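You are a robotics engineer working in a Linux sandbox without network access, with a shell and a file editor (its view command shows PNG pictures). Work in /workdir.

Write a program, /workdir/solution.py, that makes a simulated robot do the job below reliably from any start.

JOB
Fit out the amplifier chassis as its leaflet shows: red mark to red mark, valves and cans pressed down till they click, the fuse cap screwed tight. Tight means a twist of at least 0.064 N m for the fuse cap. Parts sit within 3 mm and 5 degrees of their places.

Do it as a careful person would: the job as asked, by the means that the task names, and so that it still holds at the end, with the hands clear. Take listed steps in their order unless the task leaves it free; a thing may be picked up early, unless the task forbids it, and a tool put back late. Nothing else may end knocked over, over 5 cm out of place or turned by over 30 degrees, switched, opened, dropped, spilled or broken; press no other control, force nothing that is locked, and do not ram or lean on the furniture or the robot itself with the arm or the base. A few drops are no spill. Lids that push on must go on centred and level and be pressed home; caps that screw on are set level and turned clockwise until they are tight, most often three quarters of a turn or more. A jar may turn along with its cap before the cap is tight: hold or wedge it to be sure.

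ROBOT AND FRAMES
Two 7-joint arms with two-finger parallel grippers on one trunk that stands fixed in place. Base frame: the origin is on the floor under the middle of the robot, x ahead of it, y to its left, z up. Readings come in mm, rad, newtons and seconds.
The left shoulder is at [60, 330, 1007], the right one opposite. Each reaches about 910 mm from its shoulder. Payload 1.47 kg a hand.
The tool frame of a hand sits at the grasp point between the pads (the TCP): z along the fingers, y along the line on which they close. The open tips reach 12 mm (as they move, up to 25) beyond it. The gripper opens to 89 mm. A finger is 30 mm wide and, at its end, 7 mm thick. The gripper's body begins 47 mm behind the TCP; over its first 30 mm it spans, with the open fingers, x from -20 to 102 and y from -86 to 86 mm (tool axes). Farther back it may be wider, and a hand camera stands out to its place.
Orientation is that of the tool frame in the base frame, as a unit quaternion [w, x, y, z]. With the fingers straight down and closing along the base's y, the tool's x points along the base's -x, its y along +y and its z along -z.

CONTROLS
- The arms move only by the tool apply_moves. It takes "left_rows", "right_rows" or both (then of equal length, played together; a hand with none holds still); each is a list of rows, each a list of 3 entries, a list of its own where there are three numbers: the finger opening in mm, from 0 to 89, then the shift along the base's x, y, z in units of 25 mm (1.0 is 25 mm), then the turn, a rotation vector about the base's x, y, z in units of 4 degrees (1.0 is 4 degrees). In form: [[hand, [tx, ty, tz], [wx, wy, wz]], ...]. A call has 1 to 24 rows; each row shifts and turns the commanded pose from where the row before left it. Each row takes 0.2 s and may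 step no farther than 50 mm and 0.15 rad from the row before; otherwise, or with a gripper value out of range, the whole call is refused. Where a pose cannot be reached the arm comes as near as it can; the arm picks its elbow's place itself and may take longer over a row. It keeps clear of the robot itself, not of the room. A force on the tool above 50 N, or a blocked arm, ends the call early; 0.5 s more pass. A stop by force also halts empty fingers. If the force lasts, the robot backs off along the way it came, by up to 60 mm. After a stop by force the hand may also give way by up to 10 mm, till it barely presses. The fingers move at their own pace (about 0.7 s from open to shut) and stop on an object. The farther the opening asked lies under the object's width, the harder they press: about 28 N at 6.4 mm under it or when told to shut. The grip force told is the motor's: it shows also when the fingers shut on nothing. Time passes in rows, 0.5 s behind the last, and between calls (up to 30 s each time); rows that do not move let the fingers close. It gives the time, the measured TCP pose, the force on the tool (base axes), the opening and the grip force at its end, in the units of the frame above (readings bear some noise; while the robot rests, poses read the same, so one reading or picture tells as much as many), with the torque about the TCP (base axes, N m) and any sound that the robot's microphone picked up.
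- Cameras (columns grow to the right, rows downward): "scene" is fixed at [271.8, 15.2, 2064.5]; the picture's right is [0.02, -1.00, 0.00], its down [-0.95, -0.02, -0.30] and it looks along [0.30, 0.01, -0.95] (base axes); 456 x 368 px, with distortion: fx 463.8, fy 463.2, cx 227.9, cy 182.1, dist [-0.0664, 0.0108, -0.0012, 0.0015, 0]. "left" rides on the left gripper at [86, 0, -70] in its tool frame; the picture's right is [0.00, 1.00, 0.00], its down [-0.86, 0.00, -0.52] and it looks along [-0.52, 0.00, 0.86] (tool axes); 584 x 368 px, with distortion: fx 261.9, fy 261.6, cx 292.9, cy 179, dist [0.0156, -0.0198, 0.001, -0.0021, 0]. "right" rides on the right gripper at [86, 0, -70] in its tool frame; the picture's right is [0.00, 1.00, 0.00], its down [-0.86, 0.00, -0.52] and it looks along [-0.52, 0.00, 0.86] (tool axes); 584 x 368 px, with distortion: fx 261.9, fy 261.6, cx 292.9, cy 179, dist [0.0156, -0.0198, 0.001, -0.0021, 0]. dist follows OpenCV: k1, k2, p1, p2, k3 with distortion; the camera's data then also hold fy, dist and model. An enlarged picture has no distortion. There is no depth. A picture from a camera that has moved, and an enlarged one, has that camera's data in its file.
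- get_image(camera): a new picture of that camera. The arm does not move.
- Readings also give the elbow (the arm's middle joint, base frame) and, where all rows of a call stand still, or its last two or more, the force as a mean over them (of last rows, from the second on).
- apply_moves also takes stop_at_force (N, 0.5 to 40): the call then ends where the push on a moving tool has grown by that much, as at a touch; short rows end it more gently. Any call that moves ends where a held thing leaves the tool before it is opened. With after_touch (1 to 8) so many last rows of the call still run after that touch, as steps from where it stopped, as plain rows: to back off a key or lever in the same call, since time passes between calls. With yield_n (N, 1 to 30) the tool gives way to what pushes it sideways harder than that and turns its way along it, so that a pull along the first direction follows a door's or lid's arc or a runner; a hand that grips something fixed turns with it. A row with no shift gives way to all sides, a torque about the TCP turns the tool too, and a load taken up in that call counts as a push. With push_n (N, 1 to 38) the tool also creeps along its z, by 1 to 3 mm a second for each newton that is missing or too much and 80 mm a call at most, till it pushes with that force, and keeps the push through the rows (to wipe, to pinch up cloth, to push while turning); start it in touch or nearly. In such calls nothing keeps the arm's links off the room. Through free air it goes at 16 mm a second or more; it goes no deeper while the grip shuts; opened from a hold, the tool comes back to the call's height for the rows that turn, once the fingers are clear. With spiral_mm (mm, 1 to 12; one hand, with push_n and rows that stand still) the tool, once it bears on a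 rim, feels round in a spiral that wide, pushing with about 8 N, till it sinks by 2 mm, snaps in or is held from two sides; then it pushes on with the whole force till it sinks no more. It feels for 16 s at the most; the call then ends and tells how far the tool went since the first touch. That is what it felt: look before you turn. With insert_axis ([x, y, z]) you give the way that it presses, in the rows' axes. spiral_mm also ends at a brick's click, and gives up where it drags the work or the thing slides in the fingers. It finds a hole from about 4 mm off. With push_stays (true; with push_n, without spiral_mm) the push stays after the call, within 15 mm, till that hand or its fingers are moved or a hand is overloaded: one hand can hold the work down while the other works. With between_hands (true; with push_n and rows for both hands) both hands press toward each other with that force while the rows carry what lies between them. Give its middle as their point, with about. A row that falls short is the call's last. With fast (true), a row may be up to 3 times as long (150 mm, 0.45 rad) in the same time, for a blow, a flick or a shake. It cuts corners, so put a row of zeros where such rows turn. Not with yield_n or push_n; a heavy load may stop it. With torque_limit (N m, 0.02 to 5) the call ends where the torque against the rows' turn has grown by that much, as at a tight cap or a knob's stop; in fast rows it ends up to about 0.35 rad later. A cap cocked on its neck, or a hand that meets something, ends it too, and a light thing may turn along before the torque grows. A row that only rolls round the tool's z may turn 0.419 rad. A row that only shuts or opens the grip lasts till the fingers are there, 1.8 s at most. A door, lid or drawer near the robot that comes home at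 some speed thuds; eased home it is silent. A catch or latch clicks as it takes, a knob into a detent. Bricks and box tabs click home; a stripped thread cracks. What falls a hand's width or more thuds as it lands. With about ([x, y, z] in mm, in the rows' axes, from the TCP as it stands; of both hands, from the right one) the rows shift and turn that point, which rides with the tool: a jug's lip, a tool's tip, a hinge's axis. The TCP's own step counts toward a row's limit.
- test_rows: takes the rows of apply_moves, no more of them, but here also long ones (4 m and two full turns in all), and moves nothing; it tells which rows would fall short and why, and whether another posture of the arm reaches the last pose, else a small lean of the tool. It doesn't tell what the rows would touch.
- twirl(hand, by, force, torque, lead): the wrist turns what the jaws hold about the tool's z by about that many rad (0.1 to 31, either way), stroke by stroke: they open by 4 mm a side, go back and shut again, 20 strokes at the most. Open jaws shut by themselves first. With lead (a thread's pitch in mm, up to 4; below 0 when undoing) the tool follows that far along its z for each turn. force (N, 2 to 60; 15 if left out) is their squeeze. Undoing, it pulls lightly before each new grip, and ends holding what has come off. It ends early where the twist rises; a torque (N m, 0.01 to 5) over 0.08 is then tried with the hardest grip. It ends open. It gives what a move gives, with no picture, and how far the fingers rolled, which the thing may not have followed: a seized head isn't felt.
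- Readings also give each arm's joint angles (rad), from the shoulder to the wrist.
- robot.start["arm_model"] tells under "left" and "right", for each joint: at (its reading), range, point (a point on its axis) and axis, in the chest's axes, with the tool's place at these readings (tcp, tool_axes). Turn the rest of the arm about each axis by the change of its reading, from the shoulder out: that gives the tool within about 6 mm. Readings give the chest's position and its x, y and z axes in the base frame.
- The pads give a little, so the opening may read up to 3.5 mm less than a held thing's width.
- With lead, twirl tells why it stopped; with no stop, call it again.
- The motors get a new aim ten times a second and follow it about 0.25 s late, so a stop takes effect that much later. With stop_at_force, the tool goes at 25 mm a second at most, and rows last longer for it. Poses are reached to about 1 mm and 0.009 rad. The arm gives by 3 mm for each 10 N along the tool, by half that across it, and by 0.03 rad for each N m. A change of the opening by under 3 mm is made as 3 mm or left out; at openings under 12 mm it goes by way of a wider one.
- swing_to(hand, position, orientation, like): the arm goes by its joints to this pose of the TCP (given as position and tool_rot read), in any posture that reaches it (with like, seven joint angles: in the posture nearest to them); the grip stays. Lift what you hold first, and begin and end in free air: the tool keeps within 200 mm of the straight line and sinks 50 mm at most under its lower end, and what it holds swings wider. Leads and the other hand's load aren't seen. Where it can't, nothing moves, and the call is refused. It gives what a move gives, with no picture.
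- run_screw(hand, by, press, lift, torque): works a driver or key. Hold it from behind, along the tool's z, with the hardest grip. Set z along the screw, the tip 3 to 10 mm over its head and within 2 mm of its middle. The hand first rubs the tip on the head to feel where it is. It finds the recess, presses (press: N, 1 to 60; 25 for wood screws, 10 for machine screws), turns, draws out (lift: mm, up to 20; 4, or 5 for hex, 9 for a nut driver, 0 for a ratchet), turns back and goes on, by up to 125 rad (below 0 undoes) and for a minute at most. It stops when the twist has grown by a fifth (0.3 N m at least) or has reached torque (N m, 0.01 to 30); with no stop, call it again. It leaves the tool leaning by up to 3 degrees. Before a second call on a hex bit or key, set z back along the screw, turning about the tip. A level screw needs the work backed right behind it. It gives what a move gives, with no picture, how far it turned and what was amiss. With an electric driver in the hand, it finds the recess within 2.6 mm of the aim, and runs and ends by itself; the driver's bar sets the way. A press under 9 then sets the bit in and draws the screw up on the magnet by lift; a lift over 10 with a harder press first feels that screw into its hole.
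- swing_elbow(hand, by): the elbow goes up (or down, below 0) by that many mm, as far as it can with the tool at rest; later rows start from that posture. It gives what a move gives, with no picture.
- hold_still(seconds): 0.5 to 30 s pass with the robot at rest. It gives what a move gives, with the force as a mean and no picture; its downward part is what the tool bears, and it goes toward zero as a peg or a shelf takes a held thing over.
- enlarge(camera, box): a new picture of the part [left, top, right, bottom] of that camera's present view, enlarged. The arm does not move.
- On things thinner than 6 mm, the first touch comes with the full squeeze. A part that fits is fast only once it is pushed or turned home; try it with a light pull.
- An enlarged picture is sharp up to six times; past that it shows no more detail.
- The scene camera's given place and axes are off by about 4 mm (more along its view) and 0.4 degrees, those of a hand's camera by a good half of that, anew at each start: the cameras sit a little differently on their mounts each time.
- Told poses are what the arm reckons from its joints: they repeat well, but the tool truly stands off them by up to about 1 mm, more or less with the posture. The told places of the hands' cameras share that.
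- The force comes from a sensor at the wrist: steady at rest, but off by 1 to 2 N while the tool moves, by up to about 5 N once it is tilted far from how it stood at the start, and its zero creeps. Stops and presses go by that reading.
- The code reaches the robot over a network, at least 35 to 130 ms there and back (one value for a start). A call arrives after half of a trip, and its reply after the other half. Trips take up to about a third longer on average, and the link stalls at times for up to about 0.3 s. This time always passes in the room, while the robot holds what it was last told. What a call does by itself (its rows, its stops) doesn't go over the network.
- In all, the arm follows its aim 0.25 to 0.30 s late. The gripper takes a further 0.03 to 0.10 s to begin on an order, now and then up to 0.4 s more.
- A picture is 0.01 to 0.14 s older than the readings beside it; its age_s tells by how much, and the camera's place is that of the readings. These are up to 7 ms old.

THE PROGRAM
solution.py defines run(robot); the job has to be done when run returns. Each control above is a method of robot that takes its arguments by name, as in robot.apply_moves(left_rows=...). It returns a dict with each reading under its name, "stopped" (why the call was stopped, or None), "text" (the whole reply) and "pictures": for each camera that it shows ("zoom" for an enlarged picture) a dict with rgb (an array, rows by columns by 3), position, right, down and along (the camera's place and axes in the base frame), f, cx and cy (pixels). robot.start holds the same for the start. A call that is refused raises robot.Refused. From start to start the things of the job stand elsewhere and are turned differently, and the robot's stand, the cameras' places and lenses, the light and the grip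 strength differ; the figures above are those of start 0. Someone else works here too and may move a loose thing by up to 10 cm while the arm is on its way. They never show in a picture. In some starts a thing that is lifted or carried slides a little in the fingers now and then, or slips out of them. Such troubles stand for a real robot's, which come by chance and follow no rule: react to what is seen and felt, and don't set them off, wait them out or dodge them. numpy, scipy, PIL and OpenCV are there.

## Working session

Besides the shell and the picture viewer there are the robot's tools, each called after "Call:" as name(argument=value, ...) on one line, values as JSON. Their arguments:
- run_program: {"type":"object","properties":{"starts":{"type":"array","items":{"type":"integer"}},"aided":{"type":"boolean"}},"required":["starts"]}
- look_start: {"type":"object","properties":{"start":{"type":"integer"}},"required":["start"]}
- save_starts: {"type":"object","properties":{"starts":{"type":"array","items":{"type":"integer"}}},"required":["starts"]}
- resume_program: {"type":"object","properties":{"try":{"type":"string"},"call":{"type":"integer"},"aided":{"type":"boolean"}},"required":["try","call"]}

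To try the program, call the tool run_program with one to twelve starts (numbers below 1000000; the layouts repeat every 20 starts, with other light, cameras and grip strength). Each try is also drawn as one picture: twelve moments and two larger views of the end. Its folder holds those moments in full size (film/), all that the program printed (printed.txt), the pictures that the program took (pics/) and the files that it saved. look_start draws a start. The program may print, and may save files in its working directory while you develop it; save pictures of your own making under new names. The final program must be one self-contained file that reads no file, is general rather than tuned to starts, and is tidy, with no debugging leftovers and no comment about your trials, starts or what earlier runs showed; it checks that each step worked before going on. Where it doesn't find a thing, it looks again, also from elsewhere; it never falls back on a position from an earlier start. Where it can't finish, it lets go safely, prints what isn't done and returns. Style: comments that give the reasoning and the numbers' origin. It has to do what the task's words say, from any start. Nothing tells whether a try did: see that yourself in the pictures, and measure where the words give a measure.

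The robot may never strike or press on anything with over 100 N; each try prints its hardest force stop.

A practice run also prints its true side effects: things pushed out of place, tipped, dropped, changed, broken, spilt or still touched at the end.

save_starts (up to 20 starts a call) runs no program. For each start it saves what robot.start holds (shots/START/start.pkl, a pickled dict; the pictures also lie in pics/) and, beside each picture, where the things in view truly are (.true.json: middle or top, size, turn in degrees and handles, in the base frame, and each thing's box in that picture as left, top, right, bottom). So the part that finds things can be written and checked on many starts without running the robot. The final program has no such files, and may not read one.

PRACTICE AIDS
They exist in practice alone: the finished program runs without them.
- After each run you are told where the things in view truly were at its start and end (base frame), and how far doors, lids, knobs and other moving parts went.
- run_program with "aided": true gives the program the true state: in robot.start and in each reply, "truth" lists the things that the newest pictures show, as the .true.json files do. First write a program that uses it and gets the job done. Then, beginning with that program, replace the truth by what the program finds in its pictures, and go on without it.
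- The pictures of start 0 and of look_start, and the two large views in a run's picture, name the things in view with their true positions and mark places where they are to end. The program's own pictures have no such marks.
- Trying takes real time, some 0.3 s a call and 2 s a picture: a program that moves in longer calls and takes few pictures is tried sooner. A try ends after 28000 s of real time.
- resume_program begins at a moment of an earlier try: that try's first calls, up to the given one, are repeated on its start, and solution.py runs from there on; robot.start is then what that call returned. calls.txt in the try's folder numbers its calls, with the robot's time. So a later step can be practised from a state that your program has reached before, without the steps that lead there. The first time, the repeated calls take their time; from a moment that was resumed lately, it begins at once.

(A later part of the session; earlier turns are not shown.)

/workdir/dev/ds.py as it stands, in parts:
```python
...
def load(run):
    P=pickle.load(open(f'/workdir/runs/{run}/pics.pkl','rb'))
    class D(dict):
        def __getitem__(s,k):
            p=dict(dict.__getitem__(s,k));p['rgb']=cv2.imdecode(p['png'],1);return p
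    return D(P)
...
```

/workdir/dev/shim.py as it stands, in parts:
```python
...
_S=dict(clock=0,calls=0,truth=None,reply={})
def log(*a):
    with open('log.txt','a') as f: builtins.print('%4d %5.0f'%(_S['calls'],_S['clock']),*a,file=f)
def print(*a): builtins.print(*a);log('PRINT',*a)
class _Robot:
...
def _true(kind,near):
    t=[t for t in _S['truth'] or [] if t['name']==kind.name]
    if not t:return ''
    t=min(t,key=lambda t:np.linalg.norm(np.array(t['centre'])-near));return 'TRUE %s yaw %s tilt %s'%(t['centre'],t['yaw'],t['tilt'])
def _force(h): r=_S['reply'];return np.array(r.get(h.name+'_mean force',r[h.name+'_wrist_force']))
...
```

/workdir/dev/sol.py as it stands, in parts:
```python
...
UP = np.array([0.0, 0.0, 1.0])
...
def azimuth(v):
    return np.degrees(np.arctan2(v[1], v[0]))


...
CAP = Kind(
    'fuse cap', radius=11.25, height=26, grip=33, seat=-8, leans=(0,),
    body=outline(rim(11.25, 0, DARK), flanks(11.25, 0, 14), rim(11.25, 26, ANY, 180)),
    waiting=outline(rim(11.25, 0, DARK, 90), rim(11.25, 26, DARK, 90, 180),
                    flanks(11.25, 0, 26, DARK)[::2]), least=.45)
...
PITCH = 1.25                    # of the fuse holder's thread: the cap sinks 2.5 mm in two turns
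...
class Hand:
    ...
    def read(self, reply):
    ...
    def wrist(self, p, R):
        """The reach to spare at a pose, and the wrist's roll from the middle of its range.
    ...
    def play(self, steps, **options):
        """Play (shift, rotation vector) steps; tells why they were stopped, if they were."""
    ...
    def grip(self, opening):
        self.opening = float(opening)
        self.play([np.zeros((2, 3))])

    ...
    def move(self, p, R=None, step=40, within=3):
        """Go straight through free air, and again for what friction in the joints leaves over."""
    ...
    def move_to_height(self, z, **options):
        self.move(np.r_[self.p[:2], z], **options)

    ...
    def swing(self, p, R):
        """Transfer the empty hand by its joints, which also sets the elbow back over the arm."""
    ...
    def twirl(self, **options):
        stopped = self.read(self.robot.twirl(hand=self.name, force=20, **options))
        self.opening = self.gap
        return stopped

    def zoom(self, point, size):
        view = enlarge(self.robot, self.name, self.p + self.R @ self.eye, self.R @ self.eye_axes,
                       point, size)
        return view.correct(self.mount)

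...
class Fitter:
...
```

Call:
run_program(starts=[20,21,22,23,24,25,26,27,28,29,30,31])

```text
start 20: the program ran to its end; ended at 719 s after 498 calls; force stops 0; side effects: none; picture: runs/024_start20/film.png
truly, at the start (base frame, mm): fuse middle [608.0, -254.0, 764.0], turned -90.0 degrees; small valve middle [608.0, 321.0, 779.0], turned -90.0 degrees; small valve middle [608.0, 261.0, 779.0], turned -50.0 degrees; small valve middle [608.0, 201.0, 779.0], turned -125.0 degrees; small valve middle [678.0, 321.0, 779.0], turned -75.0 degrees; screening can middle [773.0, -239.0, 774.0], turned -90.0 degrees; screening can middle [773.0, -304.0, 774.0], turned -90.0 degrees; screening can middle [693.0, -269.0, 774.0], turned -90.0 degrees; screening can middle [693.0, -334.0, 774.0], turned -90.0 degrees; power valve middle [783.0, 316.0, 803.0], turned -120.0 degrees; power valve middle [763.0, 241.0, 803.0], turned -65.0 degrees; rectifier valve middle [683.0, 206.0, 792.0], turned -45.0 degrees; fuse cap middle [608.0, -324.0, 761.0], turned -90.0 degrees; amplifier chassis middle [678.0, -14.0, 803.0], turned -90.0 degrees; amplifier board middle [698.0, -14.0, 751.0], turned -90.0 degrees
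truly, at the end (base frame, mm): fuse middle [623.0, -97.0, 818.0], turned -89.0 degrees; small valve middle [628.0, 120.0, 828.0], turned -91.0 degrees; small valve middle [628.0, 66.0, 828.0], turned -92.0 degrees; small valve middle [628.0, 10.0, 828.0], turned -90.0 degrees; screening can middle [628.0, 121.0, 834.0], turned -136.0 degrees; screening can middle [628.0, 66.0, 834.0], turned -93.0 degrees; screening can middle [628.0, 11.0, 834.0], turned -90.0 degrees; screening can middle [628.0, -44.0, 834.0], turned -91.0 degrees; power valve middle [718.0, 20.0, 852.0], turned -90.0 degrees; power valve middle [718.0, -48.0, 853.0], turned -90.0 degrees; rectifier valve middle [638.0, -150.0, 842.0], turned -91.0 degrees; fuse cap middle [623.0, -96.0, 827.0], turned -85.0 degrees
The fuse is not home; taking it out again.
Looking again: the fuse cap is no longer where it was.
All parts are fitted.

start 21: the program ran to its end; ended at 169 s after 135 calls; force stops 0; side effects: none; picture: runs/024_start21/film.png
truly, at the start (base frame, mm): fuse middle [608.0, -254.0, 764.0], turned -90.0 degrees; small valve middle [608.0, 321.0, 779.0], turned -90.0 degrees; small valve middle [608.0, 261.0, 779.0], turned -50.0 degrees; small valve middle [608.0, 201.0, 779.0], turned -125.0 degrees; small valve middle [678.0, 321.0, 779.0], turned -75.0 degrees; screening can middle [773.0, -239.0, 774.0], turned -90.0 degrees; screening can middle [773.0, -304.0, 774.0], turned -90.0 degrees; screening can middle [693.0, -269.0, 774.0], turned -90.0 degrees; screening can middle [693.0, -334.0, 774.0], turned -90.0 degrees; power valve middle [783.0, 316.0, 803.0], turned -120.0 degrees; power valve middle [763.0, 241.0, 803.0], turned -65.0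 degrees; rectifier valve middle [683.0, 206.0, 792.0], turned -45.0 degrees; fuse cap middle [608.0, -324.0, 761.0], turned -90.0 degrees
truly, at the end (base frame, mm): small valve middle [608.0, 321.0, 779.0], turned -90.0 degrees; small valve middle [608.0, 261.0, 779.0], turned -50.0 degrees; small valve middle [608.0, 201.0, 779.0], turned -125.0 degrees; small valve middle [678.0, 321.0, 779.0], turned -75.0 degrees; screening can middle [773.0, -239.0, 774.0], turned -90.0 degrees; screening can middle [773.0, -304.0, 774.0], turned -90.0 degrees; screening can middle [693.0, -269.0, 774.0], turned -90.0 degrees; power valve middle [783.0, 316.0, 803.0], turned -120.0 degrees; power valve middle [763.0, 241.0, 803.0], turned -65.0 degrees; rectifier valve middle [683.0, 206.0, 792.0], turned -45.0 degrees; fuse cap middle [623.0, -96.0, 831.0], turned -166.0 degrees; amplifier chassis middle [678.0, -14.0, 803.0], turned -90.0 degrees; amplifier board middle [698.0, -14.0, 751.0], turned -90.0 degrees; amplifier leaflet middle [1045.0, -32.0, 873.0], turned -94.0 degrees
The fuse cap is not home; taking it out again.
Stopped: the fuse cap cannot be lined up with the fuse holder.
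Setting the fuse cap down where it is: the right arm does not get to [625. -97. 917.].
Stopped: the right arm does not get to [625. -99. 959.].
Not done: the fuse cap for the fuse holder.
Not done: the power valve for the black socket 1.
Not done: the power valve for the black socket 2.
Not done: the rectifier valve for the brown socket.
Not done: the small valve for the cream socket 1.
Not done: the small valve for the cream socket 2.
Not done: the small valve for the cream socket 3.
Not done: the small valve for the cream socket 4.
Not done: the screening can for the cream socket 1.
Not done: the screening can for the cream socket 2.
Not done: the screening can for the cream socket 3.
Not done: the screening can for the cream socket 4.

start 22: the program ran to its end; ended at 635 s after 419 calls; force stops 0; side effects: none; picture: runs/024_start22/film.png
truly, at the start (base frame, mm): fuse middle [608.0, -254.0, 764.0], turned -90.0 degrees; small valve middle [608.0, 321.0, 779.0], turned -90.0 degrees; small valve middle [608.0, 261.0, 779.0], turned -50.0 degrees; small valve middle [608.0, 201.0, 779.0], turned -125.0 degrees; small valve middle [678.0, 321.0, 779.0], turned -75.0 degrees; screening can middle [773.0, -239.0, 774.0], turned -90.0 degrees; screening can middle [773.0, -304.0, 774.0], turned -90.0 degrees; screening can middle [693.0, -269.0, 774.0], turned -90.0 degrees; screening can middle [693.0, -334.0, 774.0], turned -90.0 degrees; power valve middle [783.0, 316.0, 803.0], turned -120.0 degrees; power valve middle [763.0, 241.0, 803.0], turned -65.0 degrees; rectifier valve middle [683.0, 206.0, 792.0], turned -45.0 degrees; fuse cap middle [608.0, -324.0, 761.0], turned -90.0 degrees; amplifier chassis middle [678.0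, -14.0, 803.0], turned -90.0 degrees; amplifier board middle [698.0, -14.0, 751.0], turned -90.0 degrees
truly, at the end (base frame, mm): fuse middle [623.0, -96.0, 818.0], turned -91.0 degrees; small valve middle [628.0, 121.0, 828.0], turned -91.0 degrees; small valve middle [628.0, 66.0, 828.0], turned -91.0 degrees; small valve middle [628.0, 11.0, 828.0], turned -91.0 degrees; screening can middle [628.0, 121.0, 834.0], turned -136.0 degrees; screening can middle [628.0, 66.0, 834.0], turned -93.0 degrees; screening can middle [628.0, 11.0, 834.0], turned -90.0 degrees; screening can middle [628.0, -44.0, 834.0], turned -90.0 degrees; power valve middle [718.0, 20.0, 853.0], turned -91.0 degrees; power valve middle [718.0, -49.0, 853.0], turned -90.0 degrees; rectifier valve middle [638.0, -150.0, 842.0], turned -91.0 degrees; fuse cap middle [623.0, -96.0, 827.0], turned -93.0 degrees
All parts are fitted.

start 23: the program ran to its end; ended at 638 s after 409 calls; force stops 0; side effects: none; picture: runs/024_start23/film.png
truly, at the start (base frame, mm): fuse middle [608.0, -254.0, 764.0], turned -90.0 degrees; small valve middle [608.0, 321.0, 779.0], turned -90.0 degrees; small valve middle [608.0, 261.0, 779.0], turned -50.0 degrees; small valve middle [608.0, 201.0, 779.0], turned -125.0 degrees; small valve middle [678.0, 321.0, 779.0], turned -75.0 degrees; screening can middle [773.0, -239.0, 774.0], turned -90.0 degrees; screening can middle [773.0, -304.0, 774.0], turned -90.0 degrees; screening can middle [693.0, -269.0, 774.0], turned -90.0 degrees; screening can middle [693.0, -334.0, 774.0], turned -90.0 degrees; power valve middle [783.0, 316.0, 803.0], turned -120.0 degrees; power valve middle [763.0, 241.0, 803.0], turned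 -65.0 degrees; rectifier valve middle [683.0, 206.0, 792.0], turned -45.0 degrees; fuse cap middle [608.0, -324.0, 761.0], turned -90.0 degrees; amplifier chassis middle [678.0, -14.0, 803.0], turned -90.0 degrees; amplifier board middle [698.0, -14.0, 751.0], turned -90.0 degrees
truly, at the end (base frame, mm): fuse middle [623.0, -96.0, 818.0], turned -92.0 degrees; small valve middle [628.0, 121.0, 828.0], turned -91.0 degrees; small valve middle [628.0, 66.0, 828.0], turned -91.0 degrees; small valve middle [628.0, 11.0, 828.0], turned -90.0 degrees; screening can middle [628.0, 121.0, 834.0], turned -137.0 degrees; screening can middle [628.0, 66.0, 834.0], turned -93.0 degrees; screening can middle [628.0, 11.0, 834.0], turned -90.0 degrees; screening can middle [628.0, -44.0, 834.0], turned -90.0 degrees; power valve middle [718.0, 19.0, 853.0], turned -90.0 degrees; power valve middle [718.0, -48.0, 853.0], turned -90.0 degrees; rectifier valve middle [638.0, -150.0, 842.0], turned -91.0 degrees; fuse cap middle [623.0, -96.0, 827.0], turned -93.0 degrees
All parts are fitted.

start 24: the program ran to its end; ended at 592 s after 402 calls; force stops 0; side effects: none; picture: runs/024_start24/film.png
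truly, at the start (base frame, mm): fuse middle [608.0, -254.0, 764.0], turned -90.0 degrees; small valve middle [608.0, 321.0, 779.0], turned -90.0 degrees; small valve middle [608.0, 261.0, 779.0], turned -50.0 degrees; small valve middle [608.0, 201.0, 779.0], turned -125.0 degrees; small valve middle [678.0, 321.0, 779.0], turned -75.0 degrees; screening can middle [773.0, -239.0, 774.0], turned -90.0 degrees; screening can middle [773.0, -304.0, 774.0], turned -90.0 degrees; screening can middle [693.0, -269.0, 774.0], turned -90.0 degrees; screening can middle [693.0, -334.0, 774.0], turned -90.0 degrees; power valve middle [783.0, 316.0, 803.0], turned -120.0 degrees; power valve middle [763.0, 241.0, 803.0], turned -65.0 degrees; rectifier valve middle [683.0, 206.0, 792.0], turned -45.0 degrees; fuse cap middle [608.0, -324.0, 761.0], turned -90.0 degrees; amplifier chassis middle [678.0, -14.0, 803.0], turned -90.0 degrees; amplifier board middle [698.0, -14.0, 751.0], turned -90.0 degrees
truly, at the end (base frame, mm): fuse middle [623.0, -96.0, 818.0], turned -90.0 degrees; small valve middle [628.0, 121.0, 828.0], turned -91.0 degrees; small valve middle [628.0, 66.0, 828.0], turned -91.0 degrees; small valve middle [628.0, 11.0, 828.0], turned -90.0 degrees; screening can middle [628.0, 121.0, 834.0], turned -136.0 degrees; screening can middle [628.0, 66.0, 834.0], turned -92.0 degrees; screening can middle [628.0, 11.0, 834.0], turned -89.0 degrees; screening can middle [628.0, -44.0, 834.0], turned -90.0 degrees; power valve middle [718.0, 20.0, 852.0], turned -91.0 degrees; power valve middle [718.0, -48.0, 853.0], turned -90.0 degrees; rectifier valve middle [638.0, -150.0, 842.0], turned -91.0 degrees; fuse cap middle [623.0, -96.0, 827.0], turned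 -93.0 degrees
All parts are fitted.

start 25: the program ran to its end; ended at 654 s after 418 calls; force stops 0; side effects: none; picture: runs/024_start25/film.png
truly, at the start (base frame, mm): fuse middle [608.0, -254.0, 764.0], turned -90.0 degrees; small valve middle [608.0, 321.0, 779.0], turned -90.0 degrees; small valve middle [608.0, 261.0, 779.0], turned -50.0 degrees; small valve middle [608.0, 201.0, 779.0], turned -125.0 degrees; small valve middle [678.0, 321.0, 779.0], turned -75.0 degrees; screening can middle [773.0, -239.0, 774.0], turned -90.0 degrees; screening can middle [773.0, -304.0, 774.0], turned -90.0 degrees; screening can middle [693.0, -269.0, 774.0], turned -90.0 degrees; screening can middle [693.0, -334.0, 774.0], turned -90.0 degrees; power valve middle [783.0, 316.0, 803.0], turned -120.0 degrees; power valve middle [763.0, 241.0, 803.0], turned -65.0 degrees; rectifier valve middle [683.0, 206.0, 792.0], turned -45.0 degrees; fuse cap middle [608.0, -324.0, 761.0], turned -90.0 degrees; amplifier chassis middle [678.0, -14.0, 803.0], turned -90.0 degrees; amplifier board middle [698.0, -14.0, 751.0], turned -90.0 degrees
truly, at the end (base frame, mm): fuse middle [623.0, -96.0, 818.0], turned -90.0 degrees; small valve middle [629.0, 121.0, 828.0], turned -91.0 degrees; small valve middle [628.0, 66.0, 828.0], turned -91.0 degrees; small valve middle [628.0, 11.0, 828.0], turned -91.0 degrees; screening can middle [628.0, 121.0, 834.0], turned -136.0 degrees; screening can middle [628.0, 66.0, 834.0], turned -98.0 degrees; screening can middle [628.0, 11.0, 834.0], turned -90.0 degrees; screening can middle [628.0, -44.0, 834.0], turned -90.0 degrees; power valve middle [718.0, 20.0, 852.0], turned -90.0 degrees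; power valve middle [718.0, -48.0, 853.0], turned -90.0 degrees; rectifier valve middle [638.0, -150.0, 841.0], turned -91.0 degrees; fuse cap middle [623.0, -96.0, 827.0], turned -93.0 degrees
Looking again: the screening can is no longer where it was.
All parts are fitted.

start 26: the program ran to its end; ended at 662 s after 434 calls; force stops 0; side effects: none; picture: runs/024_start26/film.png
truly, at the start (base frame, mm): fuse middle [608.0, -254.0, 764.0], turned -90.0 degrees; small valve middle [608.0, 321.0, 779.0], turned -90.0 degrees; small valve middle [608.0, 261.0, 779.0], turned -50.0 degrees; small valve middle [608.0, 201.0, 779.0], turned -125.0 degrees; small valve middle [678.0, 321.0, 779.0], turned -75.0 degrees; screening can middle [773.0, -239.0, 774.0], turned -90.0 degrees; screening can middle [773.0, -304.0, 774.0], turned -90.0 degrees; screening can middle [693.0, -269.0, 774.0], turned -90.0 degrees; screening can middle [693.0, -334.0, 774.0], turned -90.0 degrees; power valve middle [783.0, 316.0, 803.0], turned -120.0 degrees; power valve middle [763.0, 241.0, 803.0], turned -65.0 degrees; rectifier valve middle [683.0, 206.0, 792.0], turned -45.0 degrees; fuse cap middle [608.0, -324.0, 761.0], turned -90.0 degrees; amplifier chassis middle [678.0, -14.0, 803.0], turned -90.0 degrees; amplifier board middle [698.0, -14.0, 751.0], turned -90.0 degrees
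truly, at the end (base frame, mm): fuse middle [623.0, -96.0, 818.0], turned -93.0 degrees; small valve middle [628.0, 121.0, 828.0], turned -91.0 degrees; small valve middle [628.0, 66.0, 828.0], turned -90.0 degrees; small valve middle [628.0, 11.0, 828.0], turned -90.0 degrees; small valve middle [628.0, -44.0, 828.0], turned -90.0 degrees; screening can middle [628.0, 121.0, 834.0], turned -58.0 degrees; screening can middle [628.0, 66.0, 834.0], turned -90.0 degrees; screening can middle [628.0, 11.0, 834.0], turned -90.0 degrees; screening can middle [628.0, -44.0, 834.0], turned -90.0 degrees; power valve middle [718.0, 20.0, 853.0], turned -89.0 degrees; power valve middle [718.0, -48.0, 853.0], turned -90.0 degrees; rectifier valve middle [638.0, -150.0, 841.0], turned -91.0 degrees; fuse cap middle [623.0, -96.0, 827.0], turned -92.0 degrees
Looking again: the screening can is no longer where it was.
All parts are fitted.

start 27: the program ran to its end; ended at 621 s after 419 calls; force stops 0; side effects: none; picture: runs/024_start27/film.png
truly, at the start (base frame, mm): fuse middle [608.0, -254.0, 764.0], turned -90.0 degrees; small valve middle [608.0, 321.0, 779.0], turned -90.0 degrees; small valve middle [608.0, 261.0, 779.0], turned -50.0 degrees; small valve middle [608.0, 201.0, 779.0], turned -125.0 degrees; small valve middle [678.0, 321.0, 779.0], turned -75.0 degrees; screening can middle [773.0, -239.0, 774.0], turned -90.0 degrees; screening can middle [773.0, -304.0, 774.0], turned -90.0 degrees; screening can middle [693.0, -269.0, 774.0], turned -90.0 degrees; screening can middle [693.0, -334.0, 774.0], turned -90.0 degrees; power valve middle [783.0, 316.0, 803.0], turned -120.0 degrees; power valve middle [763.0,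 241.0, 803.0], turned -65.0 degrees; rectifier valve middle [683.0, 206.0, 792.0], turned -45.0 degrees; fuse cap middle [608.0, -324.0, 761.0], turned -90.0 degrees; amplifier chassis middle [678.0, -14.0, 803.0], turned -90.0 degrees
truly, at the end (base frame, mm): fuse middle [623.0, -96.0, 818.0], turned -91.0 degrees; small valve middle [628.0, 121.0, 828.0], turned -91.0 degrees; small valve middle [628.0, 66.0, 828.0], turned -91.0 degrees; small valve middle [628.0, 11.0, 828.0], turned -91.0 degrees; small valve middle [628.0, -44.0, 828.0], turned -91.0 degrees; screening can middle [628.0, 121.0, 834.0], turned -136.0 degrees; screening can middle [628.0, 66.0, 834.0], turned -92.0 degrees; screening can middle [628.0, 11.0, 834.0], turned -90.0 degrees; screening can middle [628.0, -44.0, 834.0], turned -90.0 degrees; power valve middle [719.0, 20.0, 853.0], turned -90.0 degrees; power valve middle [718.0, -48.0, 853.0], turned -90.0 degrees; rectifier valve middle [638.0, -150.0, 842.0], turned -91.0 degrees; fuse cap middle [623.0, -96.0, 827.0], turned -93.0 degrees
All parts are fitted.

start 28: the program ran to its end; ended at 605 s after 418 calls; force stops 0; side effects: none; picture: runs/024_start28/film.png
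truly, at the start (base frame, mm): fuse middle [608.0, -254.0, 764.0], turned -90.0 degrees; small valve middle [608.0, 321.0, 779.0], turned -90.0 degrees; small valve middle [608.0, 261.0, 779.0], turned -50.0 degrees; small valve middle [608.0, 201.0, 779.0], turned -125.0 degrees; small valve middle [678.0, 321.0, 779.0], turned -75.0 degrees; screening can middle [773.0, -239.0, 774.0], turned -90.0 degrees; screening can middle [773.0, -304.0, 774.0], turned -90.0 degrees; screening can middle [693.0, -269.0, 774.0], turned -90.0 degrees; screening can middle [693.0, -334.0, 774.0], turned -90.0 degrees; power valve middle [783.0, 316.0, 803.0], turned -120.0 degrees; power valve middle [763.0, 241.0, 803.0], turned -65.0 degrees; rectifier valve middle [683.0, 206.0, 792.0], turned -45.0 degrees; fuse cap middle [608.0, -324.0, 761.0], turned -90.0 degrees
truly, at the end (base frame, mm): small valve middle [628.0, 121.0, 828.0], turned -91.0 degrees; small valve middle [628.0, 65.0, 828.0], turned -91.0 degrees; small valve middle [628.0, 11.0, 828.0], turned -90.0 degrees; screening can middle [628.0, 121.0, 834.0], turned -136.0 degrees; screening can middle [628.0, 66.0, 834.0], turned -93.0 degrees; screening can middle [628.0, 11.0, 834.0], turned -95.0 degrees; screening can middle [628.0, -44.0, 834.0], turned -96.0 degrees; power valve middle [718.0, 20.0, 852.0], turned -91.0 degrees; power valve middle [719.0, -48.0, 853.0], turned -91.0 degrees; rectifier valve middle [638.0, -150.0, 841.0], turned -90.0 degrees; fuse cap middle [623.0, -96.0, 827.0], turned -92.0 degrees
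All parts are fitted.

start 29: the program ran to its end; ended at 629 s after 419 calls; force stops 0; side effects: none; picture: runs/024_start29/film.png
truly, at the start (base frame, mm): fuse middle [608.0, -254.0, 764.0], turned -90.0 degrees; small valve middle [608.0, 321.0, 779.0], turned -90.0 degrees; small valve middle [608.0, 261.0, 779.0], turned -50.0 degrees; small valve middle [608.0, 201.0, 779.0], turned -125.0 degrees; small valve middle [678.0, 321.0, 779.0], turned -75.0 degrees; screening can middle [773.0, -239.0, 774.0], turned -90.0 degrees; screening can middle [773.0, -304.0, 774.0], turned -90.0 degrees; screening can middle [693.0, -269.0, 774.0], turned -90.0 degrees; screening can middle [693.0, -334.0, 774.0], turned -90.0 degrees; power valve middle [783.0, 316.0, 803.0], turned -120.0 degrees; power valve middle [763.0, 241.0, 803.0], turned -65.0 degrees; rectifier valve middle [683.0, 206.0, 792.0], turned -45.0 degrees; fuse cap middle [608.0, -324.0, 761.0], turned -90.0 degrees
truly, at the end (base frame, mm): small valve middle [628.0, 121.0, 828.0], turned -91.0 degrees; small valve middle [628.0, 66.0, 828.0], turned -90.0 degrees; small valve middle [628.0, 11.0, 828.0], turned -90.0 degrees; small valve middle [628.0, -45.0, 828.0], turned -91.0 degrees; screening can middle [628.0, 121.0, 834.0], turned -136.0 degrees; screening can middle [628.0, 66.0, 834.0], turned -92.0 degrees; screening can middle [628.0, 11.0, 834.0], turned -90.0 degrees; screening can middle [628.0, -44.0, 834.0], turned -91.0 degrees; power valve middle [718.0, 19.0, 853.0], turned -91.0 degrees; power valve middle [718.0, -48.0, 852.0], turned -91.0 degrees; rectifier valve middle [638.0, -150.0, 842.0], turned -90.0 degrees; fuse cap middle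 [623.0, -96.0, 827.0], turned -92.0 degrees
All parts are fitted.

start 30: the program ran to its end; ended at 665 s after 441 calls; force stops 0; side effects: none; picture: runs/024_start30/film.png
truly, at the start (base frame, mm): fuse middle [608.0, -254.0, 764.0], turned -90.0 degrees; small valve middle [608.0, 321.0, 779.0], turned -90.0 degrees; small valve middle [608.0, 261.0, 779.0], turned -50.0 degrees; small valve middle [608.0, 201.0, 779.0], turned -125.0 degrees; small valve middle [678.0, 321.0, 779.0], turned -75.0 degrees; screening can middle [773.0, -239.0, 774.0], turned -90.0 degrees; screening can middle [773.0, -304.0, 774.0], turned -90.0 degrees; screening can middle [693.0, -269.0, 774.0], turned -90.0 degrees; screening can middle [693.0, -334.0, 774.0], turned -90.0 degrees; power valve middle [783.0, 316.0, 803.0], turned -120.0 degrees; power valve middle [763.0, 241.0, 803.0], turned -65.0 degrees; rectifier valve middle [683.0, 206.0, 792.0], turned -45.0 degrees; fuse cap middle [608.0, -324.0, 761.0], turned -90.0 degrees; amplifier chassis middle [678.0, -14.0, 803.0], turned -90.0 degrees; amplifier board middle [698.0, -14.0, 751.0], turned -90.0 degrees
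truly, at the end (base frame, mm): fuse middle [623.0, -97.0, 818.0], turned -91.0 degrees; small valve middle [628.0, 121.0, 828.0], turned -91.0 degrees; small valve middle [628.0, 66.0, 828.0], turned -91.0 degrees; small valve middle [628.0, 11.0, 828.0], turned -91.0 degrees; small valve middle [628.0, -44.0, 828.0], turned -91.0 degrees; screening can middle [628.0, 121.0, 834.0], turned -136.0 degrees; screening can middle [628.0, 66.0, 834.0], turned -92.0 degrees; screening can middle [628.0, 11.0, 834.0], turned -90.0 degrees; screening can middle [628.0, -44.0, 834.0], turned -90.0 degrees; power valve middle [718.0, 20.0, 853.0], turned -90.0 degrees; power valve middle [718.0, -49.0, 853.0], turned -90.0 degrees; rectifier valve middle [638.0, -150.0, 841.0], turned -90.0 degrees; fuse cap middle [623.0, -96.0, 827.0], turned -112.0 degrees
Looking again: the fuse cap is no longer where it was.
All parts are fitted.

start 31: the program ran to its end; ended at 619 s after 419 calls; force stops 0; side effects: none; picture: runs/024_start31/film.png
truly, at the start (base frame, mm): fuse middle [608.0, -254.0, 764.0], turned -90.0 degrees; small valve middle [608.0, 321.0, 779.0], turned -90.0 degrees; small valve middle [608.0, 261.0, 779.0], turned -50.0 degrees; small valve middle [608.0, 201.0, 779.0], turned -125.0 degrees; small valve middle [678.0, 321.0, 779.0], turned -75.0 degrees; screening can middle [773.0, -239.0, 774.0], turned -90.0 degrees; screening can middle [773.0, -304.0, 774.0], turned -90.0 degrees; screening can middle [693.0, -269.0, 774.0], turned -90.0 degrees; screening can middle [693.0, -334.0, 774.0], turned -90.0 degrees; power valve middle [783.0, 316.0, 803.0], turned -120.0 degrees; power valve middle [763.0, 241.0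, 803.0], turned -65.0 degrees; rectifier valve middle [683.0, 206.0, 792.0], turned -45.0 degrees; fuse cap middle [608.0, -324.0, 761.0], turned -90.0 degrees; amplifier chassis middle [678.0, -14.0, 803.0], turned -90.0 degrees
truly, at the end (base frame, mm): fuse middle [623.0, -96.0, 818.0], turned -91.0 degrees; small valve middle [628.0, 121.0, 828.0], turned -91.0 degrees; small valve middle [629.0, 66.0, 828.0], turned -91.0 degrees; small valve middle [628.0, 11.0, 828.0], turned -91.0 degrees; small valve middle [628.0, -44.0, 828.0], turned -90.0 degrees; screening can middle [628.0, 121.0, 834.0], turned -136.0 degrees; screening can middle [628.0, 66.0, 834.0], turned -92.0 degrees; screening can middle [628.0, 11.0, 834.0], turned -89.0 degrees; screening can middle [628.0, -44.0, 834.0], turned -90.0 degrees; power valve middle [718.0, 20.0, 853.0], turned -90.0 degrees; power valve middle [718.0, -48.0, 853.0], turned -91.0 degrees; rectifier valve middle [638.0, -150.0, 841.0], turned -92.0 degrees; fuse cap middle [623.0, -96.0, 827.0], turned -92.0 degrees
All parts are fitted.
```

```bash
cd /workdir; sed -n '/TASK fuse fuse/,$p' runs/024_start21/log.txt | cut -c1-200 | grep -v "Not done"; echo; sed -n '/TASK fuse fuse/,/TASK power/p' runs/024_start20/log.txt | cut -c1-170 | grep -v "socket\|survey"
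```

```text
  51    71 TASK fuse fuse holder right [ 608.29 -256.4   747.25] side -28 spin 2 lean 0 grip 43 open 22
  55    80   locate [ 608.23 -253.49  746.43] d [-0.07  2.91] q 0.48
  57    84   lower False [ 608.1 -253.2  789.6] short 0.2 [0.  0.4 0.1]
  58    84   locate [ 608.47 -253.47  746.43] d [0.24 0.02] q 0.48
  59    86   closed [ 608.2 -253.3  789.8] 5.9 
  64    92   lower False [624.  -95.8 870.1] short -0.7 [0.2 0.3 0.1]
  64    92   carried [624.  -95.8 870.1] 5.9 [ 0.35  0.56  0.06  1.55 -0.03  1.03  0.87]
  65    92   socket [0.47 0.19 0.44] q 0.69
  67    94   socket [0.3  0.73 0.53] q 0.60
  68    94   socket [-0.07  0.23  0.1 ] q 0.63
  68    94   FIT 3 fuse [624.49 -95.46 826.86] d [0.06 0.39 0.13] rot [-0.01  0.19  0.  ] q 0.49 
  71    97   aligned off [ 0.34 -0.18 -0.47] foot [ 0.41 -0.37 43.24]
  72   100   lower False [623.5 -96.  847.2] short -0.2 [0.3 0.3 0. ]
  75   102   FIT 1 fuse [623.71 -95.84 800.92] d [-0.03 -0.16  0.49] rot [-0.13  0.03 -0.  ] q 0.70 
  75   102 HOME fuse
  75   102 TASK fuse cap fuse holder right [ 607.59 -325.58  747.25] side -24 spin -3 lean 0 grip 33 open 38
  78   107   locate [ 608.2  -323.17  746.43] d [0.61 2.41] q 0.71
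  80   111   lower False [ 608.3 -323.   779.5] short 0.1 [0.2 0.5 0.3]
  81   111   locate [ 608.27 -323.16  746.43] d [0.07 0.01] q 0.68
  82   112   closed [ 608.1 -323.1  779.3] 22.2 
  87   119   lower False [623.6 -95.8 860. ] short -0.3 [0.1 0.4 0. ]
  87   119   carried [623.6 -95.8 860. ] 22.2 [ 0.31  0.57  0.1   1.57 -0.05  1.    0.89]
  88   119   socket [0.21 0.64 0.41] q 0.49
  90   121   socket [ 0.73 -0.28  0.78] q 0.61
  91   121   socket [-0.28  0.3   0.23] q 0.30
  91   121   FIT 3 fuse cap [624.37 -94.87 827.78] d [0.43 0.75 0.65] rot [ 0.06 -0.    0.  ] q 0.56 
  94   124   aligned off [0.34 0.57 0.15] foot [ 0.35 -0.87 32.23]
  95   126    ev apply_moves None stopped in row 7 (right hand): the force on the tool changed by as muc 
  95   126   lower True [623.6 -95.7 852.8] short 8.1 [0.1 0.2 0.4]
  95   126 PRINT The fuse cap is not home; taking it out again.
  96   135    ev twirl None it has come off its thread and is still held -4.014
  96   135   twirl [625.3 -96.7 859.3] it has come off its thread and is still held
  97   136   closed [625.2 -96.7 859.1] 22.2 
  99   137   socket [0.38 0.18 0.35] q 0.62
 101   139   socket [0.22 0.39 0.34] q 0.46
 102   139   socket [ 0.04 -0.05  0.01] q 0.32
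 102   139   FIT 3 fuse cap [626.09 -96.15 826.63] d [ 0.97  1.31 -0.24] rot [-0.33 -0.04 -0.  ] q 0.46 
 106   144   socket [0.1  0.8  0.36] q 0.49
 108   146   socket [0.65 0.12 0.64] q 0.65
 109   146   socket [0.   0.27 0.14] q 0.31
 109   146   FIT 3 fuse cap [626.51 -96.71 827.51] d [ 0.29 -0.3   0.07] rot [ 0.38 -0.19  0.  ] q 0.44 
 113   149   socket [ 0.6  -0.05  0.61] q 0.64
 115   151   socket [0.31 0.61 0.5 ] q 0.49
 116   151   socket [-0.04  0.32  0.15] q 0.31
 116   151   FIT 3 fuse cap [626.47 -96.69 827.3 ] d [-0.04 -0.08 -0.21] rot [-0.04  0.13 -0.  ] q 0.44 
 120   154   socket [0.33 0.64 0.53] q 0.48
 122   156   socket [0.56 0.37 0.51] q 0.65
 123   156   socket [-0.02  0.29  0.13] q 0.32
 123   156   FIT 3 fuse cap [626.5  -96.66 827.33] d [0.04 0.13 0.03] rot [-0.03  0.19  0.  ] q 0.44 
 126   159 PRINT Stopped: the fuse cap cannot be lined up with the fuse holder.
 130   162 PRINT Setting the fuse cap down where it is: the right arm does not get to [625. -97. 917.].
 131   165    ev apply_moves None stopped in row 10 (right hand): the force on the tool changed by as mu 
 131   165   lower True [625.1 -99.1 865. ] short 88.6 [0.  0.2 1.3]
 135   169 PRINT Stopped: the right arm does not get to [625. -99. 959.].
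 135   169 END cpu 20

  51    70 TASK fuse fuse holder right [ 608.27 -254.32  746.44] side -28 spin 2 lean 0 grip 43 open 22
  55    78   locate [ 607.53 -255.3   746.51] d [-0.74 -0.98] q 0.51
  57    83   lower False [ 607.3 -254.4  789.2] short -0.3 [0.  0.2 0.1]
  58    83   locate [ 607.99 -254.78  746.51] d [0.46 0.51] q 0.42
  60    85   closed [ 608.6 -254.8  789.3] 5.9 
  65    92   lower False [624.2 -97.  869.9] short -0.4 [0.  0.  0.1]
  65    92   carried [624.2 -97.  869.9] 5.9 [ 0.35  0.56  0.05  1.55 -0.03  1.03  0.87]
  69    95   FIT 3 fuse [624.2  -97.19 827.81] d [ 0.49 -0.47  0.7 ] rot [ 0.15  0.3  -0.  ] q 0.54 
  70    96   aligned off [-0.09  0.08 -0.3 ] foot [-0.08  0.21 42.09]
  71    98    ev apply_moves None stopped in row 8 (right hand): the force on the tool changed by as muc 
  71    98   lower True [624.2 -96.4 861.8] short 14.3 [ 0.1 -0.1  0. ]
  71    98 PRINT The fuse is not home; taking it out again.
  76   101   FIT 3 fuse [624.27 -96.93 826.72] d [ 0.4   0.25 -0.49] rot [-0.23 -0.11 -0.  ] q 0.56 
  79   104   aligned off [-0.7  -0.69  1.1 ] foot [ 0.16 -0.19 42.59]
  80   107   lower False [623.3 -97.4 846.9] short -0.6 [0.2 0.1 0.3]
  83   110   FIT 1 fuse [624.27 -96.71 800.67] d [0.37 0.44 0.16] rot [ 1.47 -1.24  0.  ] q 0.71 
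  83   110 HOME fuse
  83   110 TASK fuse cap fuse holder right [ 609.01 -323.39  746.44] side -23 spin -3 lean 0 grip 33 open 38
  86   113   locate [ 608.08 -325.09  746.51] d [-0.93 -1.7 ] q 0.62
  88   117   lower False [ 608.  -325.4  780. ] short 0.5 [0.2 0.  0.3]
  89   117   locate [ 602.78 -339.23  746.51] d [ -5.3  -14.14] q 0.22
  89   117 PRINT Looking again: the fuse cap is no longer where it was.
 105   134   locate [607.32 200.89 756.36] d [-0.6   0.78] q 0.51
 107   136   locate [682.45 205.83 761.36] d [-0.85 -0.89] q 0.61
 109   137   locate [761.49 240.82 761.36] d [-0.72  0.26] q 0.65
 111   139   locate [607.18 260.87 756.36] d [-0.55  0.38] q 0.53
 113   141   locate [781.83 315.85 761.36] d [-0.06 -0.31] q 0.65
 115   143   locate [607.4  320.79 756.36] d [0.3  0.28] q 0.49
 117   144   locate [677.58 321.01 756.36] d [0.09 0.21] q 0.52
 141   182   locate [607.14 200.76 756.36] d [0.31 0.02] q 0.51
 143   184   locate [682.85 205.76 761.36] d [ 0.14 -0.14] q 0.61
 145   185   locate [762.01 240.78 761.36] d [0.29 0.14] q 0.65
 147   187   locate [607.77 260.96 756.36] d [0.64 0.15] q 0.52
 149   189   locate [781.84 315.57 761.36] d [ 0.37 -0.04] q 0.64
 151   191   locate [607.34 320.93 756.36] d [0.25 0.41] q 0.49
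 153   193   locate [677.54 320.98 756.36] d [0.05 0.19] q 0.52
 154   197 stock screen [ 693.5 -333.5] 90; screen [ 772.9 -303.6] 90; fuse c [ 651.8 -276.5] 90; screen [ 693.2 -268.8] 90; screen [ 772.9 -238.8] 90; small  [607.1 200.
 154   197 TASK fuse cap fuse holder right [ 651.78 -276.5   746.44] side -19 spin -7 lean 0 grip 33 open 38
 158   206   locate [ 651.26 -276.07  746.51] d [-0.52  0.43] q 0.51
 160   210   lower False [ 651.7 -276.6  779.9] short 0.4 [0.  0.4 0.1]
 161   210   locate [ 651.03 -276.12  746.51] d [-0.23 -0.05] q 0.48
 163   212   closed [ 650.6 -276.   780. ] 22.3 
 168   220   lower False [623.4 -96.6 861.2] short 0.2 [-0.2  0.3  0. ]
 168   220   carried [623.4 -96.6 861.2] 22.3 [ 0.37  0.57  0.03  1.57 -0.03  1.    0.87]
 172   222   FIT 3 fuse cap [623.4  -96.89 827.83] d [-0.39 -0.07  0.13] rot [-0.38 -0.03 -0.  ] q 0.62 
 175   225   aligned off [ 0.5  -0.44  0.03] foot [-0.08  0.24 33.37]
 176   227    ev apply_moves None stopped in row 7 (right hand): the force on the tool changed by as muc 
 176   227   lower True [623.7 -97.  850.1] short 4.2 [-0.3  0.6  0.2]
 177   284    ev twirl None the twist at the wrist rose to the torque asked for 12.252
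 177   284   twirl [622.5 -97.  847.2] the twist at the wrist rose to the torque asked for
 179   286    ev apply_moves None stopped in row 4 (right hand): the torque grew by the amount asked; th 
 182   288   FIT 1 fuse cap [623.88 -97.21 812.85] d [-0.01 -0.06  0.34] rot [ 0.05 -0.01 -0.  ] q 0.66 
 182   288 HOME fuse cap
```

View /workdir/runs/024_start21/film.png

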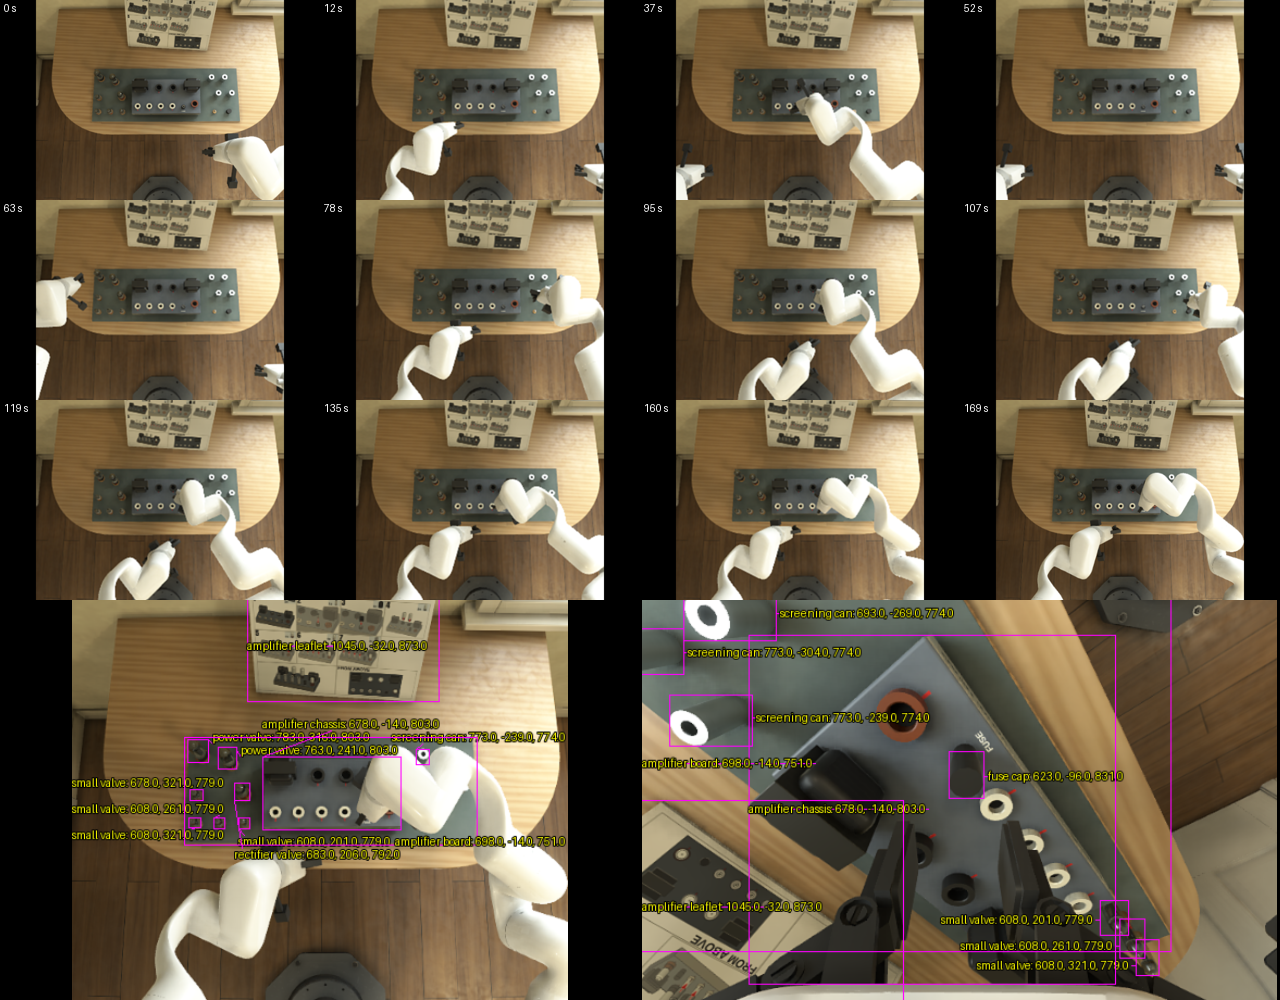

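```bash
cd /workdir; for r in runs/024_start*; do echo $r $(grep -c snap $r/log.txt) "|" $(grep "ev twirl" $r/log.txt | awk '{print $NF}') $(grep "torque grew" $r/log.txt | sed -E 's/.*(row [0-9]+).*/\1/') $(grep -A1 "ev twirl" $r/log.txt | grep -o "\[.*\]") $(grep -c "torque_limit" $r/calls.txt); done; sed -n 93,100p runs/024_start21/calls.txt; python - <<'E'
import pickle;s=pickle.load(open('/workdir/shots/1/start.pkl','rb'));print(s['arm_model']['right']['range'])
E
cat > dev/x4.py <<'E'
import pickle
def run(robot):
    r=_Robot(robot);r.start=pickle.load(open('/workdir/shots/1/start.pkl','rb'));F=Fitter(r);now=r.hold_still(seconds=.5)
    L,h=F.hands
    for a in F.hands:a.read(now);a.opening=a.gap
    h.opening=0
    def show(tag):
        L.zoom(np.array([623,-96,827.]),90);log(tag,h.p,'roll %.1f'%azimuth(h.R[:,0]),'wrist %.0f'%h.wrist(h.p,h.R)[1],np.array(h.joints),_force(h),h.gap,_true(CAP,h.p))
    show('on rim');p,R=h.p,h.R
    s=h.play([np.zeros((2,3))]*2,push_n=8,spiral_mm=2);log(_S['reply']['text']);show('spiral')
    h.twirl(by=25,torque=.1,lead=PITCH);show('twirled');h.grip(0)
    h.play([(0*UP,np.radians(.5)*h.R[:,2])]*96,torque_limit=.15);show('tight')
    h.twirl(by=-25,lead=-PITCH);log(_S['reply']['text']);show('undone');h.grip(0)
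    h.move(h.p+20*UP,step=8);show('up');h.move_to_height(930);show('up')
    h.swing(np.r_[p[:2],930],R);show('swung');h.move(p+12*UP,R);show('back')
E
cat dev/sol.py dev/shim.py dev/x4.py > solution.py
```

```text
runs/024_start20 11 | 12.252 row 4 [622.5 -97. 847.2] 0
runs/024_start21 0 | -4.014 [625.3 -96.7 859.3] 0
runs/024_start22 11 | 12.147 row 22 [623.2 -96.1 846.2] 0
runs/024_start23 11 | 12.182 row 21 [623. -96.3 845.7] 0
runs/024_start24 11 | 12.165 row 19 [624.2 -97.1 848.7] 0
runs/024_start25 11 | 12.147 row 19 [623.1 -96.4 846. ] 0
runs/024_start26 11 | 12.252 row 24 [623.3 -95.6 849.3] 0
runs/024_start27 11 | 12.287 row 14 [623.2 -95.9 846. ] 0
runs/024_start28 11 | 12.182 row 20 [622.7 -95.9 846.5] 0
runs/024_start29 11 | 12.339 row 4 [623.4 -95.9 848. ] 0
runs/024_start30 11 | 12.165 row 24 [622.7 -95.5 846.6] 0
runs/024_start31 11 | 12.2 row 20 [623.1 -96.1 846.7] 0
93 123.4 s apply_moves
94 124.2 s apply_moves
95 126.2 s apply_moves
96 135.3 s twirl
97 136.1 s apply_moves
98 136.9 s apply_moves
99 137.0 s enlarge
100 139.0 s swing_to
[[-3.05433, 3.05433], [-2.02458, 2.05949], [-3.05433, 3.05433], [-0.05236, 3.15905], [-3.05433, 3.05433], [-1.65806, 3.10669], [-3.05433, 3.05433]]
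```

Call:
resume_program(try="024_start21", call=95, aided=true)

```text
start 21: the program ran to its end; ended at 274 s after 20 calls; force stops 0; side effects: va cap is still touched; picture: runs/025_start21/film.png
truly, at the start (base frame, mm): fuse middle [608.0, -254.0, 764.0], turned -90.0 degrees; small valve middle [608.0, 321.0, 779.0], turned -90.0 degrees; small valve middle [608.0, 261.0, 779.0], turned -50.0 degrees; small valve middle [608.0, 201.0, 779.0], turned -125.0 degrees; small valve middle [678.0, 321.0, 779.0], turned -75.0 degrees; screening can middle [773.0, -239.0, 774.0], turned -90.0 degrees; screening can middle [773.0, -304.0, 774.0], turned -90.0 degrees; screening can middle [693.0, -269.0, 774.0], turned -90.0 degrees; screening can middle [693.0, -334.0, 774.0], turned -90.0 degrees; power valve middle [783.0, 316.0, 803.0], turned -120.0 degrees; power valve middle [763.0, 241.0, 803.0], turned -65.0 degrees; rectifier valve middle [683.0, 206.0, 792.0], turned -45.0 degrees; fuse cap middle [608.0, -324.0, 761.0], turned -90.0 degrees
truly, at the end (base frame, mm): fuse middle [623.0, -96.0, 818.0], turned -90.0 degrees; small valve middle [608.0, 321.0, 779.0], turned -90.0 degrees; small valve middle [608.0, 261.0, 779.0], turned -50.0 degrees; small valve middle [608.0, 201.0, 779.0], turned -125.0 degrees; small valve middle [678.0, 321.0, 779.0], turned -75.0 degrees; screening can middle [773.0, -239.0, 774.0], turned -90.0 degrees; screening can middle [773.0, -304.0, 774.0], turned -90.0 degrees; screening can middle [693.0, -269.0, 774.0], turned -90.0 degrees; screening can middle [693.0, -334.0, 774.0], turned -90.0 degrees; power valve middle [783.0, 316.0, 803.0], turned -120.0 degrees; power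 valve middle [763.0, 241.0, 803.0], turned -65.0 degrees; rectifier valve middle [683.0, 206.0, 792.0], turned -45.0 degrees; fuse cap middle [624.0, -95.0, 845.0], turned 41.0 degrees; amplifier chassis middle [678.0, -14.0, 803.0], turned -90.0 degrees; amplifier board middle [698.0, -14.0, 751.0], turned -90.0 degrees; amplifier leaflet middle [1045.0, -32.0, 873.0], turned -94.0 degrees
```

```bash
cd /workdir; cut -c1-260 runs/025_start21/log.txt | grep -v "^left\|^chest"
```

```text
   2   127 on rim [623.7 -95.6 853. ] roll -26.5 wrist -49 [ 0.32  0.58  0.09  1.57 -0.05  0.98  0.89] [0.01 0.15 0.37] 22.2 TRUE [624.0, -96.0, 835.0] yaw -93.0 tilt 1
   3   145 clock: 144.6
right_position: [623.0, -96.0, 848.7]
right_tool_rot: [-0.001, 0.975, -0.221, -0.003]
right_wrist_force: [4.1, 0.9, 8.1]
right_mean force: [-0.54, 0.11, 7.68]
right_moment: [0.03, 0.03, -0.01]
right_finger_gap: 22.2
right_finger_force: 27.8
right_joint angles: [0.321, 0.592, 0.089, 1.569, -0.054, 0.988, 0.871]
right_elbow: [255.0, -260.0, 1220.8]
right joints allow a turn about the tool's z of: [2.618, -4.363]
the right tool went since the first touch: [-1.2, -0.4, -4.2]
   4   145 spiral [623.  -96.  848.7] roll -25.5 wrist -48 [ 0.32  0.59  0.09  1.57 -0.05  0.99  0.87] [-0.54  0.11  7.68] 22.2 TRUE [623.0, -96.0, 831.0] yaw -92.0 tilt 0
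   5   201    ev twirl None the twist at the wrist rose to the torque asked for 12.287
   5   201   twirl [622.7 -96.3 845.7] the twist at the wrist rose to the torque asked for
   6   201 twirled [622.7 -96.3 845.7] roll 30.0 wrist 8 [ 0.24  0.62  0.2   1.54 -0.12  1.02 -0.06] [0.25 0.17 0.04] 34.3 TRUE [623.0, -96.0, 827.0] yaw -83.0 tilt 0
   8   209    ev apply_moves None stopped in row 23 (right hand): the torque grew by the amount asked; t 
   9   209 tight [622.7 -96.2 845.8] roll 19.7 wrist -3 [ 0.26  0.62  0.16  1.54 -0.1   1.02  0.11] [0.4 0.6 0.1] 22.2 TRUE [623.0, -96.0, 827.0] yaw -93.0 tilt 0
  10   265    ev twirl None it has come off its thread and is still held -12.584
  10   265   twirl [623.5 -96.5 855.8] it has come off its thread and is still held
  10   265 clock: 265.0
right_position: [623.5, -96.5, 855.8]
right_tool_rot: [-0.013, -0.173, 0.985, 0.002]
right_wrist_force: [0.1, 0.5, -0.2]
right_moment: [-0.09, 0.01, 0.01]
right_finger_gap: 22.2
right_finger_force: 27.9
right_joint angles: [-0.127, 0.719, 0.696, 1.51, -0.478, 1.115, -2.82]
right_elbow: [286.1, -325.2, 1200.9]
fingers rolled: -12.584
strokes: 6
stopped: it has come off its thread and is still held
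  11   265 undone [623.5 -96.5 855.8] roll -160.1 wrist 178 [-0.13  0.72  0.7   1.51 -0.48  1.11 -2.82] [ 0.1  0.5 -0.2] 22.2 TRUE [623.0, -97.0, 836.0] yaw -92.0 tilt 1
  14   267 up [623.5 -96.6 875.7] roll -160.1 wrist 178 [-0.13  0.69  0.71  1.49 -0.46  1.16 -2.83] [-0.2  0.4 -0.1] 22.2 TRUE [623.0, -97.0, 856.0] yaw -92.0 tilt 1
  16   268 up [623.3 -95.4 928.7] roll -160.0 wrist 177 [-0.13  0.65  0.73  1.4  -0.42  1.28 -2.85] [ 0.1  0.3 -0.7] 22.2 TRUE [623.0, -96.0, 910.0] yaw -92.0 tilt 1
  18   273 swung [623.9 -95.3 929.9] roll -26.3 wrist -49 [0.38 0.5  0.02 1.47 0.   1.16 0.85] [0.2 0.2 0.1] 22.2 TRUE [624.0, -95.0, 911.0] yaw 42.0 tilt 2
  20   274 back [623.6 -95.  864.6] roll -26.5 wrist -49 [0.38 0.56 0.02 1.57 0.01 1.   0.85] [0.2 0.1 0.6] 22.2 TRUE [624.0, -95.0, 846.0] yaw 41.0 tilt 2
```

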